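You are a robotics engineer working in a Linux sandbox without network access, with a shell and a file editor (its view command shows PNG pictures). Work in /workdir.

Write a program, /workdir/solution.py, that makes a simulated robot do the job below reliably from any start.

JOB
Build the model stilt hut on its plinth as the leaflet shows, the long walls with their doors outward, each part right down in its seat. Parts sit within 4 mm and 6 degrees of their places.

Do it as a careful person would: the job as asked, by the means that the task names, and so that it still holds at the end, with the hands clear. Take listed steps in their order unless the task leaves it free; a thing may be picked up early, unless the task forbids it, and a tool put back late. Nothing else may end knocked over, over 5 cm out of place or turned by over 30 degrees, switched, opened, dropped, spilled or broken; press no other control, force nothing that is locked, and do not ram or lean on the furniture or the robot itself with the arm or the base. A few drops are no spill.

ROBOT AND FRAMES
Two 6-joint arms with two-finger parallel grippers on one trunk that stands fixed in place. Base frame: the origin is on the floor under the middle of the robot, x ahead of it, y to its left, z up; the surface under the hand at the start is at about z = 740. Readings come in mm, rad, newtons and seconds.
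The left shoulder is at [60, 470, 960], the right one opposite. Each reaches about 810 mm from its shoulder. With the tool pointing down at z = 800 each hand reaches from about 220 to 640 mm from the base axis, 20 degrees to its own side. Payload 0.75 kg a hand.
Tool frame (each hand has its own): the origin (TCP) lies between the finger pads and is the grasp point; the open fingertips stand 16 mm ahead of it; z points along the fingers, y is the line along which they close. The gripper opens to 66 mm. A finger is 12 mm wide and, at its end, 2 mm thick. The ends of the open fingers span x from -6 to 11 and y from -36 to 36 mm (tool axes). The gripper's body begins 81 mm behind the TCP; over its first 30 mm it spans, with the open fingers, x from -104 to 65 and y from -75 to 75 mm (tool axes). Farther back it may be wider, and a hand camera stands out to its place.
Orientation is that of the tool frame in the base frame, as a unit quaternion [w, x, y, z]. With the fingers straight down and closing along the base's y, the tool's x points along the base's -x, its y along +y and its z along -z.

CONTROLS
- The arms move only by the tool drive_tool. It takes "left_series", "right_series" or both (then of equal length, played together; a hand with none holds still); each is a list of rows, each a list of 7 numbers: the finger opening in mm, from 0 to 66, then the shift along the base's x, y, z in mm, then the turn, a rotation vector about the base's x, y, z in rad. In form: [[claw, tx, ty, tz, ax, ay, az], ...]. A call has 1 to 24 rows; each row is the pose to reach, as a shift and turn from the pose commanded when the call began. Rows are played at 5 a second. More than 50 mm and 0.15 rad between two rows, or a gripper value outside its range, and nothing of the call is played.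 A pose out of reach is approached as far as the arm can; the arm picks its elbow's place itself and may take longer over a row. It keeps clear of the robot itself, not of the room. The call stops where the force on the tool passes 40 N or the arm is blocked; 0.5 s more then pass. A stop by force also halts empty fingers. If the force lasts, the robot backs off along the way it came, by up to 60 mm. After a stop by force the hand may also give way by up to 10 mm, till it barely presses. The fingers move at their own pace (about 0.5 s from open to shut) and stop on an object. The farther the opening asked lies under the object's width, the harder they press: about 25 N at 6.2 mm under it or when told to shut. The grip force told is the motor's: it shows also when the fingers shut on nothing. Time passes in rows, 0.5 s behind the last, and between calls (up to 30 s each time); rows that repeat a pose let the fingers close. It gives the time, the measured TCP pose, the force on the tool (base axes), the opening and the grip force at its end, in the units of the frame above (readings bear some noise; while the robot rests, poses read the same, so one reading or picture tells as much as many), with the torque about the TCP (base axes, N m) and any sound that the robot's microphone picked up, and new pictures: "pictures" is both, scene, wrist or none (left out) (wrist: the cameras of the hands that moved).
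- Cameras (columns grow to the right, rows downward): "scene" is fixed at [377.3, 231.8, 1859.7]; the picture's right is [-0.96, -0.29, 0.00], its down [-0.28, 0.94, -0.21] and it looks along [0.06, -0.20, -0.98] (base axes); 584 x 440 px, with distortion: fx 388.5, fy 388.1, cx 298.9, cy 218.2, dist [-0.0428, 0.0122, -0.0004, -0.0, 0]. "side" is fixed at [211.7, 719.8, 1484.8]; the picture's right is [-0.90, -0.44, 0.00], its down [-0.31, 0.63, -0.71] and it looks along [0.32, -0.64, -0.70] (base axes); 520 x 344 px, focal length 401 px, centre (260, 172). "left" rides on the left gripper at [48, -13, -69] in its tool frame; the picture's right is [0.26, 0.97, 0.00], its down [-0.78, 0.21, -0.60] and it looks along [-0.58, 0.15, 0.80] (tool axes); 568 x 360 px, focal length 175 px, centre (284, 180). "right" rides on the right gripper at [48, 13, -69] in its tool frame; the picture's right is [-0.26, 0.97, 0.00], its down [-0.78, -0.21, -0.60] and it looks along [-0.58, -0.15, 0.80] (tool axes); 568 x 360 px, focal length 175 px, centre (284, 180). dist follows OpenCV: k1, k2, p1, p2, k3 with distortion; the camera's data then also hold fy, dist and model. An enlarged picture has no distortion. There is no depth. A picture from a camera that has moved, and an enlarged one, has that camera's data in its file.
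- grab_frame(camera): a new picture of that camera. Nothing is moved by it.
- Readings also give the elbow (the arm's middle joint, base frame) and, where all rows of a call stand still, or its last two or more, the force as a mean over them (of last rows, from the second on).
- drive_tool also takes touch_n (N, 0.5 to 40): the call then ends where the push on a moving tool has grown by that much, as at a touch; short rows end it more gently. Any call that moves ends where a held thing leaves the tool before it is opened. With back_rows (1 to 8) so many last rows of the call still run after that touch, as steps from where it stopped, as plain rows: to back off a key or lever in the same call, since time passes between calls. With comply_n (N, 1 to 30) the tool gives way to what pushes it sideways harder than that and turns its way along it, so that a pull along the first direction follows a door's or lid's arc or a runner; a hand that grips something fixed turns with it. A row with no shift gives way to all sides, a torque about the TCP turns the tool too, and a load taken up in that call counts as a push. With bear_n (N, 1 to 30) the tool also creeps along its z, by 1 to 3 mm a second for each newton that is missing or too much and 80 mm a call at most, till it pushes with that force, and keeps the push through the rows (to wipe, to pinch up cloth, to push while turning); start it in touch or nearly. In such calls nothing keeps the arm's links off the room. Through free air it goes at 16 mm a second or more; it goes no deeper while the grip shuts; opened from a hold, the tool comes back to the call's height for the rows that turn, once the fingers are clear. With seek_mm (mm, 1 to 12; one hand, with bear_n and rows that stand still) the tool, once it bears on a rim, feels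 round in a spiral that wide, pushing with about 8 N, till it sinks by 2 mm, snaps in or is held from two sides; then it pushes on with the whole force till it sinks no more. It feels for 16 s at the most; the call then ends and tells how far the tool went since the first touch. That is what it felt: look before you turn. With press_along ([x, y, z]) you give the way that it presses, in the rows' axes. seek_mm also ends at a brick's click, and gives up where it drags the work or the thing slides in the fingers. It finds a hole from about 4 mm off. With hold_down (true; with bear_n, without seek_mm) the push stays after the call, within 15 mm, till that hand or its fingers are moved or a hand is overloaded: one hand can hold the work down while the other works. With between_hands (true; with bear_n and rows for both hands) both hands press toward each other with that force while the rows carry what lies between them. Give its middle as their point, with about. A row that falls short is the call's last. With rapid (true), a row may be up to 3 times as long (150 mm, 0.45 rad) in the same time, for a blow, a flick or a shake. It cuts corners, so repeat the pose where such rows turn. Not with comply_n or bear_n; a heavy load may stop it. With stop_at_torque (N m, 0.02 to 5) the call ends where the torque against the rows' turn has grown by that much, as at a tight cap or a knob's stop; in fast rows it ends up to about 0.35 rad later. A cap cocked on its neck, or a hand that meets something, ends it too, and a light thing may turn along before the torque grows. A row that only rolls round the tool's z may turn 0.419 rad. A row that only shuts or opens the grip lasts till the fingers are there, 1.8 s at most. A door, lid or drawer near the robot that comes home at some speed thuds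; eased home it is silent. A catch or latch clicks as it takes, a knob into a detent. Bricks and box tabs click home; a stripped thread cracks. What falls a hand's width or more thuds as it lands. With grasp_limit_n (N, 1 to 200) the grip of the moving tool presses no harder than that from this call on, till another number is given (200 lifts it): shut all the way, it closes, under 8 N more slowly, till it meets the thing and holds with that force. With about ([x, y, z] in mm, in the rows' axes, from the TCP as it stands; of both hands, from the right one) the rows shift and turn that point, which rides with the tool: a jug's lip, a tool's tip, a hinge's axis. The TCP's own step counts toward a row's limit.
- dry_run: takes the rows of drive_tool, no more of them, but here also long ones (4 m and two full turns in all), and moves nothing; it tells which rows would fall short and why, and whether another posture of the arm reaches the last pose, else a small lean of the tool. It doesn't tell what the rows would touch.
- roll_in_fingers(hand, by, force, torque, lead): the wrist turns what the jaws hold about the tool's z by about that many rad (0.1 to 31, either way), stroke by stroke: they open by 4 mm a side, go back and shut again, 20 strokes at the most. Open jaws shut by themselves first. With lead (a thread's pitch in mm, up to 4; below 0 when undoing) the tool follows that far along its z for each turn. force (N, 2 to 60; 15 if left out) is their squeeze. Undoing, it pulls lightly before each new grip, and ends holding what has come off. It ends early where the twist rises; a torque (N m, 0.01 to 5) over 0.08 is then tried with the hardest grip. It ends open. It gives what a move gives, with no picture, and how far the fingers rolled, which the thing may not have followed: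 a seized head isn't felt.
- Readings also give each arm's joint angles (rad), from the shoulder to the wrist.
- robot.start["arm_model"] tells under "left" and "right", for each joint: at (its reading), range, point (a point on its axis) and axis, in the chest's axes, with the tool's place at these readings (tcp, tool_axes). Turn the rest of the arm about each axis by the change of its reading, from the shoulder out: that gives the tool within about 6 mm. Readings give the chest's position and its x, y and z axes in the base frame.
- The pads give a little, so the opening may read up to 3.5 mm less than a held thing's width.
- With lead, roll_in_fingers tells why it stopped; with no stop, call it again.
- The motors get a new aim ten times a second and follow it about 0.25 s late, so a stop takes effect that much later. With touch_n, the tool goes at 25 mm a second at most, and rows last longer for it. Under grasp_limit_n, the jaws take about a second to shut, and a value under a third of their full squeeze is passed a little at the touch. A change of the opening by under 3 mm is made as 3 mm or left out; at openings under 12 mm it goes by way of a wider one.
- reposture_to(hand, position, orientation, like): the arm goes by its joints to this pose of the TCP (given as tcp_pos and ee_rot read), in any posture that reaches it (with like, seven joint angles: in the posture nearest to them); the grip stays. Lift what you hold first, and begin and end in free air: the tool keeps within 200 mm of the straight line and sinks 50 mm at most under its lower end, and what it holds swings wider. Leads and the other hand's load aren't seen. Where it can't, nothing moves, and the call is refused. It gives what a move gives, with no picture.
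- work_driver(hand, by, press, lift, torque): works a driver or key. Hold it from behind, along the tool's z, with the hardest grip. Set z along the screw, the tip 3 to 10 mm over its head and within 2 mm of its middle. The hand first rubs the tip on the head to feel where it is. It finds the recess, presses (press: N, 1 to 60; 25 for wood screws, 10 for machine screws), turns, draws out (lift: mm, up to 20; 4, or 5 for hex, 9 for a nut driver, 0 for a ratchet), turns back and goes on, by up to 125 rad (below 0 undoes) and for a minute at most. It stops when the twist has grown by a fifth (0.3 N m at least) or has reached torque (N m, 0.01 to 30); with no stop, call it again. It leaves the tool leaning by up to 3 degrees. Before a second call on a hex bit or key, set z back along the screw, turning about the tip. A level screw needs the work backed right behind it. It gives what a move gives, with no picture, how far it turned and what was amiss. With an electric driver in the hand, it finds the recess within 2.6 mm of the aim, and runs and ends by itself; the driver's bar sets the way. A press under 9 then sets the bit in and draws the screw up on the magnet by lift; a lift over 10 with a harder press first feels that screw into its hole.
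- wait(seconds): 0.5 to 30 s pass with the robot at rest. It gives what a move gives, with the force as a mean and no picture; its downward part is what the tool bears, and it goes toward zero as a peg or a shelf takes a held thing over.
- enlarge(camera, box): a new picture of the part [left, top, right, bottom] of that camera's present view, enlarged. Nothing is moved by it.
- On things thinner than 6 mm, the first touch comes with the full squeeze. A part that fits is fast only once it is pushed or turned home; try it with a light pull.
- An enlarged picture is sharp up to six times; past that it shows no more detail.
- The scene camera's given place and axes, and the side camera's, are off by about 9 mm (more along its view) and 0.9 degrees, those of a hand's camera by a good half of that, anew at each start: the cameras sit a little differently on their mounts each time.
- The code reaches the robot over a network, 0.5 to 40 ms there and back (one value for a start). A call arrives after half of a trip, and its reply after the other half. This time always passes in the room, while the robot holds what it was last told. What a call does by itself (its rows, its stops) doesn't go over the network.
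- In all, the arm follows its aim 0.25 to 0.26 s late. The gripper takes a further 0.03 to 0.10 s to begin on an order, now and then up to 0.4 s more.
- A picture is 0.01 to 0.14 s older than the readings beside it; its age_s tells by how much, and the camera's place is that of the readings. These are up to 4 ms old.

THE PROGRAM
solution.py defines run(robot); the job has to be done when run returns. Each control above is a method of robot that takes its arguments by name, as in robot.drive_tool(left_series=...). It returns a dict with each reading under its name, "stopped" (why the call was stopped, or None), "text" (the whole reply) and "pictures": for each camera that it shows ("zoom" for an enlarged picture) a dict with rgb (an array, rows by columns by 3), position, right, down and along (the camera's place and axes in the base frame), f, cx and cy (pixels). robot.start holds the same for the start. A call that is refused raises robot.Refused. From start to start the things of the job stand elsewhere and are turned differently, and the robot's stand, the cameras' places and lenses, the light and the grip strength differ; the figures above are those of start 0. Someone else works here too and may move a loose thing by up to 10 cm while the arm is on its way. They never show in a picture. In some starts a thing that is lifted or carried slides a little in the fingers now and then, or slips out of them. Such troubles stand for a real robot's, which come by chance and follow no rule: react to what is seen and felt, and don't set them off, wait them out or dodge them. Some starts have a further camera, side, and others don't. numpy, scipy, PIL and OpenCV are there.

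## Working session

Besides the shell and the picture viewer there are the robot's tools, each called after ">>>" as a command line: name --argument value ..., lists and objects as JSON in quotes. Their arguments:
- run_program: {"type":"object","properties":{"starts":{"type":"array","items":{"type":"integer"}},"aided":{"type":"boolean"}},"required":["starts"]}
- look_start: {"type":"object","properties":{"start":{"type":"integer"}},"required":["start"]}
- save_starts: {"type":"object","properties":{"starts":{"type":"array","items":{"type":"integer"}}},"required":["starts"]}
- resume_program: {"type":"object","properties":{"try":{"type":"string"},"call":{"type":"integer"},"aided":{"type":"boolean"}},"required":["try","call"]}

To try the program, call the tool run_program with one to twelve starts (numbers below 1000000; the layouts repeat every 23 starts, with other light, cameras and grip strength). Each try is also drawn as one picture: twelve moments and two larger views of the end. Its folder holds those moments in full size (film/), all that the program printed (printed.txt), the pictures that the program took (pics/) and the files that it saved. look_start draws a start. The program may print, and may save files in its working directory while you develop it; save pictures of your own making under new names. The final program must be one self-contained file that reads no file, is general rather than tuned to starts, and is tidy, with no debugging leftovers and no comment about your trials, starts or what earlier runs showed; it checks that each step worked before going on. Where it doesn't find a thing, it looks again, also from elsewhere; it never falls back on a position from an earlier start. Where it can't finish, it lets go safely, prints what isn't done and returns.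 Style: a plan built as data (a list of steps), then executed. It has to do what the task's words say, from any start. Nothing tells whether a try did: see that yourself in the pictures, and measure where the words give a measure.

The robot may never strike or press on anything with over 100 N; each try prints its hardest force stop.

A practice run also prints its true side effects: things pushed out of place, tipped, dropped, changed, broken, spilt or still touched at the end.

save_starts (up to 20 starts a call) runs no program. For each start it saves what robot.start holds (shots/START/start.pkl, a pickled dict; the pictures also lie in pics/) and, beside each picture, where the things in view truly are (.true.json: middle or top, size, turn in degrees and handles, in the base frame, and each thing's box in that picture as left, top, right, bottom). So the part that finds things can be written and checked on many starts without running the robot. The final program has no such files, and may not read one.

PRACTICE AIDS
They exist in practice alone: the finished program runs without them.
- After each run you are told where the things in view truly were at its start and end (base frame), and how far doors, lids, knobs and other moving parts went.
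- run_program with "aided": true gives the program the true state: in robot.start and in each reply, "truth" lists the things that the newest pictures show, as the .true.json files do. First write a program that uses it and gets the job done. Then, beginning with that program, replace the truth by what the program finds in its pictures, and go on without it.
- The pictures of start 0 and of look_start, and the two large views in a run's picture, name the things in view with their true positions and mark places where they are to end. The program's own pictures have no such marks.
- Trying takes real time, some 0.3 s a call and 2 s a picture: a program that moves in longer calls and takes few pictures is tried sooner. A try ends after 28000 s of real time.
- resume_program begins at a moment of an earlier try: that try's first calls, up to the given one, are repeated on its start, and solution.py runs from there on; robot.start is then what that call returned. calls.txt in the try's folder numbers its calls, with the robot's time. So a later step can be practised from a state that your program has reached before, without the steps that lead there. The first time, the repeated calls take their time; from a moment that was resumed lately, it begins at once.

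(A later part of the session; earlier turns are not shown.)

```bash
cd /workdir; ls; ls dev; wc -l dev/m*.py; cat dev/m1_math.py dev/m2_solid.py dev/m3_kit.py
```

```text
dev
mont.py
pics
runs
shots
solution.py
start0
stats.py
v
__pycache__
brief.sh
dbg.py
geo.py
harness.py
kin0.py
m10_build.py
m1_math.py
m2_solid.py
m3_kit.py
m4_vision.py
m5_find.py
m6_arm.py
m7_site.py
m8_plan.py
m9_hand.py
t1.py
t10.py
t11.py
t12.py
t13.py
t14.py
t15.py
t16.py
t17.py
t18.py
t19.py
t2.py
t20.py
t21.py
t22.py
t23.py
t24.py
t25.py
t26.py
t27.py
t28.py
t3.py
t4.py
t5.py
t6.py
t7.py
t8.py
t9.py
tracing.py
  184 dev/m10_build.py
  118 dev/m1_math.py
  104 dev/m2_solid.py
  142 dev/m3_kit.py
  288 dev/m4_vision.py
  174 dev/m5_find.py
  209 dev/m6_arm.py
  175 dev/m7_site.py
  209 dev/m8_plan.py
  193 dev/m9_hand.py
 1796 total
import copy
import itertools
import math

import cv2
import numpy as np
from scipy.spatial.transform import Rotation

# ---------------------------------------------------------------- poses

UP = np.array([0.0, 0.0, 1.0])
DEG = math.pi / 180


def rot(vector):
    return cv2.Rodrigues(np.asarray(vector, float))[0]


def rot_y(angle):
    c, s = math.cos(angle), math.sin(angle)
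    return np.array([[c, 0, s], [0, 1.0, 0], [-s, 0, c]])


def rot_z(angle):
    c, s = math.cos(angle), math.sin(angle)
    return np.array([[c, -s, 0], [s, c, 0], [0, 0, 1.0]])


def rot_vector(matrix):
    return Rotation.from_matrix(matrix).as_rotvec()


def pose(position=(0, 0, 0), rotation=np.eye(3)):
    m = np.eye(4)
    m[:3, :3], m[:3, 3] = rotation, position
    return m


def upright(x, y, z, yaw=0.0):
    return pose((x, y, z), rot_z(yaw))


def inverse(m):
    return pose(-m[:3, :3].T @ m[:3, 3], m[:3, :3].T)


def apply(m, points):
    return np.asarray(points, float) @ m[:3, :3].T + m[:3, 3]


def shifted(m, shift):
    return pose(m[:3, 3] + shift, m[:3, :3])


def nudge(twist):
    return pose(twist[:3], rot(twist[3:]))


def twist_between(a, b):
    """The twist, in a's own axes, that takes pose a to pose b."""
    d = inverse(a) @ b
    return np.r_[d[:3, 3], rot_vector(d[:3, :3])]


def gap_between(a, b):
    """The shift and turn, in base axes, that take pose a to pose b."""
    return np.r_[b[:3, 3] - a[:3, 3], rot_vector(b[:3, :3] @ a[:3, :3].T)]


def blend(a, b, share):
    gap = gap_between(a, b) * share
    return pose(a[:3, 3] + gap[:3], rot(gap[3:]) @ a[:3, :3])


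def yaw_of(m):
    return math.atan2(m[1, 0] - m[0, 1], m[0, 0] + m[1, 1])


def lean_of(m):
    return math.acos(min(1.0, max(-1.0, m[2, 2])))


def wrap(angle):
    return (angle + math.pi) % (2 * math.pi) - math.pi


def norm(v):
    return float(np.linalg.norm(v))


def unit(v):
    return v / (np.linalg.norm(v, axis=-1, keepdims=True) + 1e-12)


def spread(shift, turn, rise=None, lean=None):
    """Covariance of a pose: sideways mm, degrees about z, mm along z, degrees of lean."""
    rise = shift if rise is None else rise
    lean = turn if lean is None else lean
    return np.diag(np.square([shift, shift, rise, lean * DEG, lean * DEG, turn * DEG]))


class Frame:
    """A pose that rides on another."""

    def __init__(self, local, parent=None):
        self.local, self.parent = local, parent

    @property
    def world(self):
        return self.local if self.parent is None else self.parent.world @ self.local

    def rides_on(self, other):
        return self is other or (self.parent is not None and self.parent.rides_on(other))

    def attach(self, parent):
        world = self.world
        self.parent = parent
        self.local = world if parent is None else inverse(parent.world) @ world
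from m1_math import *
# ---------------------------------------------------------------- shapes

COLOURS = dict(
    table=(165, 172, 176), sand=(210, 186, 139), water=(121, 172, 190), peg=(201, 163, 115),
    dark=(77, 60, 51), deck=(186, 145, 95), rack=(172, 128, 90), wall=(128, 90, 65),
    rib=(160, 120, 80), white=(237, 234, 232), red=(167, 79, 54), blue=(62, 115, 160),
    green=(55, 125, 70), pane=(70, 80, 92), frame=(150, 62, 58), hole=(48, 38, 26), black=(30, 29, 30),
    paper=(190, 187, 180))
MATERIALS = list(COLOURS)
UNKNOWN = -1


class Solid:
    """A convex body skinned over rings of corners; of a round one only the outline shows."""

    def __init__(self, rings, material, round_=False, paint=False, drawn=True):
        rings = np.asarray(rings, float)
        k, n = rings.shape[:2]
        self.corners = rings.reshape(-1, 3)
        self.material, self.paint, self.round = MATERIALS.index(material), paint, round_
        self.middle = self.corners.mean(0)
        self.radius = np.linalg.norm(self.corners - self.middle, axis=1).max()
        after = np.roll(rings, -1, axis=1)
        sides = np.cross(after[1:] - rings[:-1], rings[1:] - after[:-1]).reshape(-1, 3)
        caps = [np.cross(rings[i], after[i]).sum(0) for i in (0, -1)]
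        anchors = np.vstack([(rings[1:] + rings[:-1] + after[1:] + after[:-1]).reshape(-1, 3) / 4,
                             rings[0].mean(0), rings[-1].mean(0)])
        normals = unit(np.vstack([sides, caps]))
        self.normals = normals * np.sign(((anchors - self.middle) * normals).sum(1))[:, None]
        self.offsets = (self.normals * anchors).sum(1)
        bottom, top, edges = (k - 1) * n, (k - 1) * n + 1, []
        for i, j in itertools.product(range(k), range(n)):
            below = bottom if i == 0 else (i - 1) * n + j
            above = top if i == k - 1 else i * n + j
            if not paint:
                edges.append((rings[i, j], after[i, j], below, above, round_ and 0 < i < k - 1))
                if i < k - 1:
                    edges.append((rings[i, j], rings[i + 1, j], i * n + (j - 1) % n, above, round_))
            elif i == k - 1:
                edges.append((rings[i, j], after[i, j], top, top, False))
        self.edges = [(a, b, self.normals[f], self.normals[g], soft) for a, b, f, g, soft in edges if drawn]


def ring(outline, z):
    return [(x, y, z) for x, y in outline]


def rectangle(x0, x1, y0, y1):
    return [(x0, y0), (x1, y0), (x1, y1), (x0, y1)]


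def circle(x, y, diameter, sides=20):
    angles = np.arange(sides) * 2 * math.pi / sides
    radius = diameter / (1 + math.cos(math.pi / sides))
    return np.c_[x + radius * np.cos(angles), y + radius * np.sin(angles)]


def box(x0, x1, y0, y1, z0, z1, material, **kind):
    outline = rectangle(x0, x1, y0, y1)
    return Solid([ring(outline, z0), ring(outline, z1)], material, **kind)


def turned(x, y, profile, material):
    return Solid([ring(circle(x, y, d), z) for z, d in profile], material, round_=True)


def patch(outline, z, material):
    return Solid([ring(outline, z - 0.02), ring(outline, z + 0.03)], material, paint=True)


def panel(axis, at, a0, a1, z0, z1, material, layer=1):
    """A painted rectangle on the upright face that lies at this x (axis 0) or y (axis 1)."""
    rings = [[(d, a, z) if axis == 0 else (a, d, z) for a, z in rectangle(a0, a1, z0, z1)]
             for d in (at, at + math.copysign(0.03 * layer, at))]
    return Solid(rings, material, paint=True)


class Shape:
    """Solids together, with their edges cut into short pieces."""

    def __init__(self, solids):
        self.solids = solids
        corners = np.vstack([s.corners for s in solids])
        self.low, self.high = corners.min(0), corners.max(0)
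        self.middle = (self.low + self.high) / 2
        self.radius = norm(self.high - self.low) / 2
        self.corners, self.core = corners, solids[0].middle
        edges = [(i, *e) for i, s in enumerate(solids) for e in s.edges]
        self.drawn = bool(edges)
        if edges:
            owner, self.first, self.last, left, right, soft = (np.array(c) for c in zip(*edges))
            cuts = np.ceil(np.linalg.norm(self.last - self.first, axis=1) / 8 + 1e-6).astype(int)
            self.edge = np.repeat(np.arange(len(edges)), cuts)
            self.share = np.concatenate([np.arange(c) / c for c in cuts])
            self.step = ((self.last - self.first) / cuts[:, None])[self.edge]
            self.start = self.first[self.edge] + self.share[:, None] * (self.last - self.first)[self.edge]
            self.owner, self.left, self.right, self.soft = (a[self.edge] for a in (owner, left, right, soft))


class Body(Frame):
    def __init__(self, name, shape, local, parent=None):
        super().__init__(local, parent)
        self.name, self.shape = name, shape
from m2_solid import *
# ---------------------------------------------------------------- the kit (mm; each part stands on z = 0)

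TABLE_Z = 740.0
PLINTH_TOP, SOCKET_DEPTH = 24.1, 18.0
HUT_X, HUT_Y = -4.5, 27.5
SPAN, HALF_BAY, RAIL_X = 42.1, 28.6, 79.3
STILT_TOP, BEAM_TOP, DECK_TOP, WALL_TOP = 66.0, 13.7, 7.7, 49.8
FLAG_SOCKET = (-87.6, -80.8)
BOAT_PEGS, STAIR_PEGS = [(39.9, -70.6), (71.9, -70.6)], [(-24.6, -42.7), (-24.6, -70.8)]
STAIRS_AT = (-24.6, -62.8)
BOTH = (-1, 1)


def peg(x, y, foot, top):
    return turned(x, y, [(foot, 8.0), (top - 2.3, 8.0), (top, 5.3)], "peg")


def hole(x, y, z, diameter):
    return patch(circle(x, y, diameter), z + 0.02, "hole")


def plinth_solids():
    shore = [(110, 12.5), (83.2, -0.1), (57.2, -32.5), (13.45, -44.8), (-6, -73.2), (0.8, -102.5)]
    sockets = [(HUT_X + i * SPAN, HUT_Y + j * SPAN) for i in BOTH for j in BOTH] + [FLAG_SOCKET]
    return ([box(-110, 110, -102.5, 102.5, 0, PLINTH_TOP, "sand")]
            + [patch([(110, -102.5)] + bay, PLINTH_TOP, "water") for bay in (shore[:3], shore[2:])]
            + [hole(x, y, PLINTH_TOP, 14.5) for x, y in sockets]
            + [peg(x, y, PLINTH_TOP, PLINTH_TOP + 7) for x, y in BOAT_PEGS + STAIR_PEGS])


def stilt_solids():
    return [turned(0, 0, [(0, 11.2), (2.3, 13.9), (STILT_TOP, 13.9)], "dark"), peg(0, 0, STILT_TOP, 77)]


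def beam_solids():
    return ([box(-8.95, 8.95, -56.6, 56.6, 0, BEAM_TOP, "dark")] + [hole(0, s * SPAN, BEAM_TOP, 8.7) for s in BOTH]
            + [peg(0, s * HALF_BAY, BEAM_TOP, 29.4) for s in BOTH])


def deck_solids():
    return ([box(-88.2, 88.2, -28.15, 28.15, 0, DECK_TOP, "deck")] + [hole(s * SPAN, 0, DECK_TOP, 8.7) for s in BOTH]
            + [peg(s * RAIL_X, 0, DECK_TOP, 15.05) for s in BOTH])


def wall_solids():
    face = 7.05
    solids = [box(-53.9, 53.9, -face, face, 0, WALL_TOP, "wall"),
              panel(1, -face, -9.8, 9.8, 0.4, 39.4, "white"), panel(1, -face, -7.4, 7.4, 0.4, 36.9, "frame", 2)]
    for s in BOTH:
        solids += [peg(s * HALF_BAY, 0, WALL_TOP, 57.3),
                   box(s * 30.7, s * 34.4, face, 10.55, 0, 46, "rib"), box(s * 49.85, s * 53.3, face, 10.55, 0, 46, "rib"),
                   panel(1, -face, s * 18.4, s * 45.5, 17.1, 37.8, "frame"),
                   panel(1, -face, s * 24.7, s * 39.15, 17.1, 37.8, "white", 2),
                   panel(1, -face, s * 26.6, s * 37.25, 19.0, 35.9, "pane", 3)]
    return solids


def end_solids():
    return [box(-6.95, 6.95, -20.65, 20.65, 0, 49, "white")] + [panel(0, s * 6.95, -9, 9, 17.2, 37.3, "frame") for s in BOTH]


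def railing_solids():
    posts = [box(-2.25, 2.25, y - 2.25, y + 2.25, 7.6, 24.1, "white") for y in (0, 17.1, -17.1, 40.3, -40.3, 52.4, -52.4)]
    return ([box(-8, 8, -55, 55, 0, 7.6, "white"), box(-5.85, 5.85, -55, 55, 24.1, 31.8, "white")]
            + [hole(0, s * HALF_BAY, 7.6, 8.7) for s in BOTH] + posts)


def roof_solids():
    gable = [(-47.2, 0), (47.2, 0), (47.2, 8.7), (6.8, 33.9), (-6.8, 33.9), (-47.2, 8.7)]
    return [Solid([[(s * 27.85, y, z) for y, z in gable] for s in BOTH], "red"), box(-27.6, 27.6, -6.8, 6.8, 33.9, 44.4, "red")]


def boat_solids():
    side = [(1, 0), (0.74, 0.68), (0.44, 1), (-0.44, 1), (-0.74, 0.68)]
    hull = [(s * 45.9 * a, s * 13 * b) for s in BOTH for a, b in side]
    return [Solid([ring(hull, 0), ring(hull, 14.1)], "blue", round_=True), box(-13.8, 13.8, -7.8, 7.8, 14.1, 23.2, "white")]


def stairs_solids():
    return [box(-15, 15, -30.2 + 8.66 * i, 30.2, 9.87 * i, 9.87 * (i + 1), "deck") for i in range(7)]


def flag_solids():
    pennant = Solid([[(-3, s, 93.4), (-3, s, 109), (-29.9, s, 101.2)] for s in BOTH], "green")
    return [turned(0, 0, [(0, 11.2), (2.3, 13.8), (60.6, 13.8), (68.9, 6.6)], "white"), turned(0, 0, [(68.9, 6.6), (111.9, 6.6)], "white"), pennant]


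def rack_solids():
    return [box(-110.25, 110.25, -22.05, 22.05, 0, 17.7, "rack")] + [hole(46 * i, 0, 17.7, 15.7) for i in range(-2, 3)]


def leaflet_solids():
    board = [(0, 2.5), (3, 0.5), (153, 259), (150, 261)]
    return [Solid([[(x, s * 212, z) for x, z in board] for s in BOTH], "paper")]


def table_solids():
    return [box(-300, 300, -600, 600, -25, 0, "table")]


SHAPES = {name: Shape(make()) for name, make in dict(
    plinth=plinth_solids, rack=rack_solids, stilt=stilt_solids, beam=beam_solids, deck=deck_solids, wall=wall_solids,
    end=end_solids, railing=railing_solids, roof=roof_solids, boat=boat_solids, stairs=stairs_solids,
    flag=flag_solids, leaflet=leaflet_solids, table=table_solids).items()}
TWOFOLD = {"rack", "stilt", "beam", "deck", "end", "railing", "roof", "boat"}
KIT = dict(deck=2, roof=2, beam=2, wall=2, stairs=1, boat=1, railing=2, end=2, flag=1, stilt=4)
RACK_FLOOR = 4.0


class Seat:
    """A part's place on the plinth, how deep it sinks into it, and the seats that guide it at points (x, y)."""

    def __init__(self, label, kind, x, y, z, depth, guides=(), yaw=0.0):
        self.label, self.kind, self.depth, self.guides = label, kind, depth, guides
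        self.place, self.part, self.spare = upright(x, y, z, yaw), None, min(depth - 4.5, 38.0)
        turns = 24 if kind == "stilt" else 2 if kind in TWOFOLD else 1
        self.variants = [self.place @ upright(0, 0, 0, 2 * math.pi * i / turns) for i in range(turns)]


def leaflet_stages():
    """The seats, grouped and ordered as the leaflet's steps."""
    across, along = {-1: "left", 1: "right"}, {-1: "front", 1: "back"}
    foot = PLINTH_TOP - SOCKET_DEPTH
    floor = foot + STILT_TOP + BEAM_TOP + DECK_TOP
    at = lambda x, y: (HUT_X + x, HUT_Y + y)
    stilts = {(i, j): Seat(f"{along[j]} {across[i]} stilt", "stilt", *at(i * SPAN, j * SPAN), foot, SOCKET_DEPTH)
              for i in BOTH for j in BOTH}
    beams = {i: Seat(f"{across[i]} beam", "beam", *at(i * SPAN, 0), foot + STILT_TOP, 11.0,
                     [(stilts[i, j], at(i * SPAN, j * SPAN)) for j in BOTH]) for i in BOTH}
    on_beams = lambda j: [(beams[i], at(i * SPAN, j * HALF_BAY)) for i in BOTH]
    decks = {j: Seat(f"{along[j]} deck board", "deck", *at(0, j * HALF_BAY), floor - DECK_TOP, 15.7, on_beams(j)) for j in BOTH}
    walls = {j: Seat(f"{along[j]} long wall", "wall", *at(0, j * HALF_BAY), floor, 8.0, on_beams(j), (j + 1) * math.pi / 2)
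             for j in BOTH}
    between = lambda guides, x: [(guides[j], at(x, j * HALF_BAY)) for j in BOTH]
    ends = [Seat(f"{across[i]} end wall", "end", *at(i * SPAN, 0), floor, WALL_TOP, between(walls, i * SPAN)) for i in BOTH]
    railings = [Seat(f"{across[i]} railing", "railing", *at(i * RAIL_X, 0), floor, 7.35, between(decks, i * RAIL_X)) for i in BOTH]
    roofs = [Seat(f"{across[i]} roof half", "roof", *at(i * HALF_BAY, 0), floor + WALL_TOP, 7.5, between(walls, i * HALF_BAY))
             for i in BOTH]
    yard = [Seat("boat", "boat", *np.mean(BOAT_PEGS, 0), PLINTH_TOP, 7.0), Seat("stairs", "stairs", *STAIRS_AT, PLINTH_TOP, 7.0)]
    flag = [Seat("flagpole", "flag", *FLAG_SOCKET, foot, SOCKET_DEPTH)]
    return [list(stilts.values()), list(beams.values()), list(decks.values()), list(walls.values()), ends, railings, roofs, yard, flag]
```

```bash
cd /workdir; cat dev/m4_vision.py
```

```text
from m2_solid import *
# ---------------------------------------------------------------- fitting shapes to pictures

DARK_LEVEL = 20.0
PALETTE = np.array(list(COLOURS.values()), float)


class Shot:
    """A picture without distortion and the frame of the camera that took it."""

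    def __init__(self, picture, frame):
        self.frame, self.rgb = frame, picture["rgb"]
        self.f, self.centre = picture["f"], np.array([picture["cx"], picture["cy"]]) - 0.5
        self.size = np.array(self.rgb.shape[1::-1])
        self.slopes = {}

    def pixels(self, points):
        """Pixels of points given in the camera's own axes."""
        return self.centre + self.f * points[..., :2] / np.maximum(points[..., 2:], 1e-3)

    def project(self, points):
        return self.pixels(apply(inverse(self.frame.world), points))

    def rays(self, pixels):
        return np.c_[(pixels - self.centre) / self.f, np.ones(len(pixels))]

    def on_level(self, pixels, z):
        camera = self.frame.world
        rays = self.rays(np.atleast_2d(pixels)) @ camera[:3, :3].T
        return camera[:3, 3] + rays * ((z - camera[2, 3]) / rays[:, 2])[:, None]

    def holds(self, pixels, margin=0.0):
        return ((pixels >= margin) & (pixels <= self.size - 1 - margin)).all(-1)

    def slope(self, blur):
        """The change of tone along the columns and along the rows, and the brightness."""
        if blur not in self.slopes:
            soft = cv2.GaussianBlur(self.rgb.astype(np.float32), (0, 0), blur) + DARK_LEVEL
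            gain = (1.2 + 2.0 * blur) / 8
            self.slopes[blur] = [cv2.Sobel(soft, -1, dx, 1 - dx, scale=gain) / soft for dx in (1, 0)]
            self.slopes[blur].append(cv2.cvtColor(soft, cv2.COLOR_RGB2GRAY))
        return self.slopes[blur]


def look_up(image, pixels):
    grid = pixels.astype(np.float32)
    return cv2.remap(image, grid[..., 0], grid[..., 1], cv2.INTER_LINEAR, borderMode=cv2.BORDER_CONSTANT)


class Hits:
    """What the rays through some pixels meet first."""

    def __init__(self, shot, bodies, pixels):
        count, camera = len(pixels), shot.frame.world
        rays = shot.rays(pixels)
        heading = unit(rays)
        self.depth, self.normal = np.full(count, np.inf), np.zeros((count, 3))
        self.body, self.solid, self.material = (np.full(count, UNKNOWN) for _ in range(3))
        self.round, self.drawn = np.zeros(count, bool), np.ones(count, bool)
        for b, body in enumerate(bodies):
            world = body.world
            eye = inverse(world) @ camera
            near = self.toward(heading @ eye[:3, :3].T, eye[:3, 3], body.shape)
            if not len(near):
                continue
            local = rays[near] @ eye[:3, :3].T
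            local_heading = unit(local)
            for s, solid in enumerate(body.shape.solids):
                some = self.toward(local_heading, eye[:3, 3], solid)
                if not len(some):
                    continue
                rate = local[some] @ solid.normals.T
                at = (solid.offsets - solid.normals @ eye[:3, 3]) / np.where(abs(rate) < 1e-12, 1e-12, rate)
                entries = np.where(rate < 0, at, -np.inf)
                face, entry = entries.argmax(1), entries.max(1)
                hit = (entry > 0) & (entry < np.where(rate >= 0, at, np.inf).min(1)) & (entry < self.depth[near[some]])
                rows = near[some[hit]]
                self.depth[rows], self.body[rows], self.solid[rows] = entry[hit], b, s
                self.material[rows], self.round[rows], self.drawn[rows] = solid.material, solid.round, bool(solid.edges)
                self.normal[rows] = solid.normals[face[hit]] @ world[:3, :3].T
        light = 0.63 + 0.37 * self.normal[:, 2]
        self.tone = np.log(PALETTE[self.material] * light[:, None] + DARK_LEVEL)

    @staticmethod
    def toward(heading, eye, thing):
        way = thing.middle - eye
        clear = way @ way - thing.radius ** 2
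        return np.flatnonzero(heading @ way > math.sqrt(clear)) if clear > 0 else np.arange(len(heading))


class Outline:
    """Points on the visible edges of some bodies, with the change of tone expected across each."""

    def __init__(self, shot, bodies, others=(), spacing=4.0):
        self.shot, self.bodies = shot, list(bodies)
        camera = shot.frame.world
        columns = [self.sample(b, body, camera, spacing) for b, body in enumerate(self.bodies) if body.shape.drawn]
        body, solid, piece, along, local, seen, across = (np.concatenate(c) for c in zip(*columns))
        pixel, count = shot.pixels(seen), len(body)
        hits = Hits(shot, self.bodies + [o for o in others if o not in self.bodies],
                    np.vstack([pixel - 1.5 * across, pixel + 1.5 * across]))
        a, b = slice(0, count), slice(count, None)
        slack = 0.6 + 8 * seen[:, 2] / shot.f
        own = [(hits.body[i] == body) & (hits.solid[i] == solid) for i in (a, b)]
        hidden = [~mine & (hits.depth[i] < seen[:, 2] - slack) for mine, i in zip(own, (a, b))]
        alike = hits.material[a] == hits.material[b]
        flush = ((hits.normal[a] * hits.normal[b]).sum(1) > 0.9) & alike
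        keep = (own[0] | own[1]) & ~hidden[0] & ~hidden[1] & ~flush & hits.drawn[a] & hits.drawn[b]
        known = (hits.material[a] != UNKNOWN) & (hits.material[b] != UNKNOWN)
        change = hits.tone[b] - hits.tone[a]
        colour = np.log(PALETTE[hits.material[b]] / PALETTE[hits.material[a]])
        contrast = np.maximum(3 * np.linalg.norm(colour - colour.mean(1, keepdims=True), axis=1),
                              np.minimum(np.linalg.norm(change, axis=1), np.linalg.norm(colour, axis=1)))
        signed = known & ~alike & (contrast > 0.7)
        self.body, self.piece, self.along, self.local = body[keep], piece[keep], along[keep], local[keep]
        self.seen, self.pixel, self.across = seen[keep], pixel[keep], across[keep]
        self.change, self.signed = change[keep], signed[keep]
        self.weight = np.where(signed, 1.0, np.where(alike, 0.4, 0.6))[keep]

    def sample(self, index, body, camera, spacing):
        shape, shot = body.shape, self.shot
        view = inverse(camera) @ body.world
        way = inverse(view)[:3, 3] - shape.start
        left, right = (way * shape.left).sum(1) > 0, (way * shape.right).sum(1) > 0
        pieces = np.flatnonzero(np.where(shape.soft, left != right, left | right))
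        first, last = apply(view, shape.start[pieces]), apply(view, shape.start[pieces] + shape.step[pieces])
        p, q = shot.pixels(first), shot.pixels(last)
        inside = (first[:, 2] > 8) & (last[:, 2] > 8) & (shot.holds(p) | shot.holds(q))
        pieces, run = pieces[inside], (q - p)[inside]
        length = np.linalg.norm(run, axis=1)
        ends = np.cumsum(length)
        marks = np.arange(spacing / 2, ends[-1] if len(ends) else 0, spacing)
        which = np.searchsorted(ends, marks)
        along = 1 - (ends[which] - marks) / length[which]
        piece = pieces[which]
        local = shape.start[piece] + along[:, None] * shape.step[piece]
        seen = apply(view, local)
        across = unit(run[which])[:, ::-1] * (1, -1)
        keep = shot.holds(shot.pixels(seen), 3)
        return [c[keep] for c in (np.full(len(piece), index), shape.owner[piece], piece, along, local, seen, across)]

    def motion(self, free):
        """How each point moves in the picture with the twists of the free frames: points x 2 x twists."""
        camera, count = self.shot.frame.world, len(self.body)
        x, y, z = self.seen.T
        lens = self.shot.f / z[:, None, None] * np.stack([np.c_[np.ones(count), np.zeros(count), -x / z],
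                                                          np.c_[np.zeros(count), np.ones(count), -y / z]], 1)
        out = np.zeros((count, 2, 6 * len(free)))
        for i, frame in enumerate(free):
            sign = np.array([int(b.rides_on(frame)) - int(self.shot.frame.rides_on(frame)) for b in self.bodies])
            rows = np.flatnonzero(sign[self.body])
            if len(rows):
                view = inverse(frame.world) @ camera
                shift = sign[self.body[rows], None, None] * lens[rows] @ view[:3, :3].T
                out[rows, :, 6 * i:6 * i + 3] = shift
                out[rows, :, 6 * i + 3:6 * i + 6] = np.cross(apply(view, self.seen[rows])[:, None], shift)
        return out

    def response(self, pixels, blur, rows=slice(None)):
        """How much the picture at these pixels (points x tries x 2) looks like each point's edge."""
        by_column, by_row, _ = self.shot.slope(blur)
        across = self.across[rows, None].astype(np.float32)
        step = look_up(by_column, pixels), look_up(by_row, pixels)
        change = step[0] * across[..., :1] + step[1] * across[..., 1:]
        askew = step[0] * across[..., 1:] - step[1] * across[..., :1]
        size2 = np.einsum("ijk,ijk->ij", change, change) + 1e-9
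        size = np.sqrt(size2) * (size2 / (size2 + np.einsum("ijk,ijk->ij", askew, askew))) ** 2
        stress = lambda c: c - 0.6 * c.mean(-1, keepdims=True)
        stressed = stress(change)
        match = np.einsum("ijk,ik->ij", stressed, unit(stress(self.change[rows])).astype(np.float32))
        match /= np.sqrt(np.einsum("ijk,ijk->ij", stressed, stressed)) + 1e-9
        return size * np.where(self.signed[rows, None], np.clip(0.35 + 0.75 * match, 0, 1) ** 2, 1.0)

    def find_edges(self, reach):
        """Notes the likeliest edges across each point, within reach pixels."""
        offsets = np.arange(-reach - 1, reach + 2, dtype=float)
        self.offset, self.strength = np.zeros((len(self.body), 3)), np.zeros((len(self.body), 3))
        if not len(self.body):
            return
        pixels = self.pixel[:, None] + offsets[:, None] * self.across[:, None]
        relative = self.response(pixels, 0.9)
        step = relative * look_up(self.shot.slope(0.9)[2], pixels)
        before, at, after = step[:, :-2], step[:, 1:-1], step[:, 2:]
        peaks = np.where((at > before) & (at >= after), relative[:, 1:-1], 0)
        best = np.argsort(-peaks, axis=1)[:, :3]
        before, at, after, peaks = (np.take_along_axis(v, best, 1) for v in (before, at, after, peaks))
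        between = 0.5 * (after - before) / (2 * at - before - after + 1e-9)
        self.offset = offsets[1:-1][best] + np.clip(between, -0.5, 0.5)
        self.strength = saturate(peaks) * np.sqrt(peaks / (peaks[:, :1] + 1e-9))


def saturate(response):
    return response ** 2 / (response ** 2 + 0.1 ** 2)


class Fit:
    """Moves the free frames (frame: covariance of its present pose) till the bodies' edges lie on the pictures'."""

    NOISE = 2.5

    def __init__(self, views, free, others=(), spacing=4.0):
        self.views, self.others, self.spacing = views, list(others), spacing
        self.free = list(free)
        self.origin = [f.local.copy() for f in self.free]
        self.prior = np.zeros((6 * len(free),) * 2)
        for i, frame in enumerate(self.free):
            self.prior[6 * i:6 * i + 6, 6 * i:6 * i + 6] = np.linalg.inv(free[frame])
        self.information, self.outlines = self.prior, []

    def moved(self):
        return np.concatenate([twist_between(o, f.local) for o, f in zip(self.origin, self.free)] + [[]])

    def move(self, twists):
        for frame, twist in zip(self.free, twists.reshape(-1, 6)):
            frame.local = frame.local @ nudge(twist)

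    def trace(self, spacing):
        outlines = [Outline(shot, bodies, self.others, spacing) for shot, bodies in self.views]
        return [o for o in outlines if len(o.body)]

    def search(self, blurs=(6.0, 3.0), tries=700, points=260):
        """Tries many poses drawn from the prior, drawing nearer to the best ones."""
        random = np.random.default_rng(0)
        outlines = self.trace(2 * self.spacing)
        total = sum(len(o.body) for o in outlines)
        if total < 10:
            return self
        rows = [np.flatnonzero(random.random(len(o.body)) < points * o.weight / (0.7 * total)) for o in outlines]
        sets = [(o, r, o.motion(self.free)[r]) for o, r in zip(outlines, rows) if len(r)]
        root, moved = np.linalg.cholesky(np.linalg.inv(self.prior)), self.moved()
        mean, cover = np.linalg.solve(root, moved), np.eye(len(root))
        for blur in np.repeat(blurs, 3):
            draws = random.multivariate_normal(mean, cover, tries, method="cholesky")
            draws[0] = mean
            twists = draws @ root.T - moved
            score = -0.002 * points * np.square(draws).sum(1)
            for o, r, motion in sets:
                pixels = o.pixel[r, None] + (motion @ twists.T).transpose(0, 2, 1)
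                response = o.response(pixels, float(blur), r)
                score += o.weight[r] @ (response / (response + 0.25))
            best = draws[np.argsort(-score)[:tries // 20]]
            mean, cover = best[:tries // 100].mean(0), 0.85 * np.cov(best.T) + 0.15 * cover
        self.move(root @ mean - moved)
        return self

    def settle(self, reaches=(10, 4)):
        """Pulls the edges onto the nearest like edges of the pictures, ever more choosily."""
        for reach in reaches:
            self.outlines = self.trace(self.spacing)
            if not self.outlines:
                break
            for o in self.outlines:
                o.find_edges(reach)
            slope = np.vstack([np.einsum("ij,ijk->ik", o.across, o.motion(self.free)) for o in self.outlines])
            offset, strength, weight = (np.concatenate([getattr(o, a) for o in self.outlines])
                                        for a in ("offset", "strength", "weight"))
            moved, twists = self.moved(), np.zeros(slope.shape[1])
            for width in np.geomspace(max(reach / 2, 1.0), max(reach / 8, 0.9), 9):
                error = offset - (slope @ twists)[:, None]
                belief = strength * np.exp(-0.5 * (error / width) ** 2)
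                belief *= (weight / (belief.sum(1) + 0.15) / self.NOISE ** 2)[:, None]
                self.information = self.prior + slope.T @ (slope * belief.sum(1)[:, None])
                twists = np.linalg.solve(self.information, slope.T @ (belief * offset).sum(1) - self.prior @ moved)
            self.move(twists)
            error = offset - (slope @ twists)[:, None]
            found = np.minimum(1, 1.25 * (strength * np.exp(-0.5 * (error / 1.3) ** 2)).max(1))
            for o, part in zip(self.outlines, np.split(found, np.cumsum([len(o.body) for o in self.outlines]))):
                o.found = part
        return self

    def support(self, *bodies):
        """The share of these bodies' edges that the pictures show, and the number of points behind it."""
        found = total = 0.0
        for o in self.outlines:
            weight = o.weight ** 2 * np.array([b in bodies for b in o.bodies])[o.body]
            found, total = found + weight @ o.found, total + weight.sum()
        return found / (total + 1e-9), total

    def covariance(self, frame):
        i = 6 * self.free.index(frame)
        return np.linalg.inv(self.information)[i:i + 6, i:i + 6]

    def evidence(self, frame, floor):
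        """The pose of a free frame and its covariance as the pictures alone give them, no surer than the floor."""
        i = 6 * self.free.index(frame)
        both, prior = np.linalg.inv(self.covariance(frame)), self.prior[i:i + 6, i:i + 6]
        covariance = np.linalg.inv(both - 0.999 * prior)
        return frame.local @ nudge(covariance @ prior @ self.moved()[i:i + 6] * 0.999), covariance + floor
```

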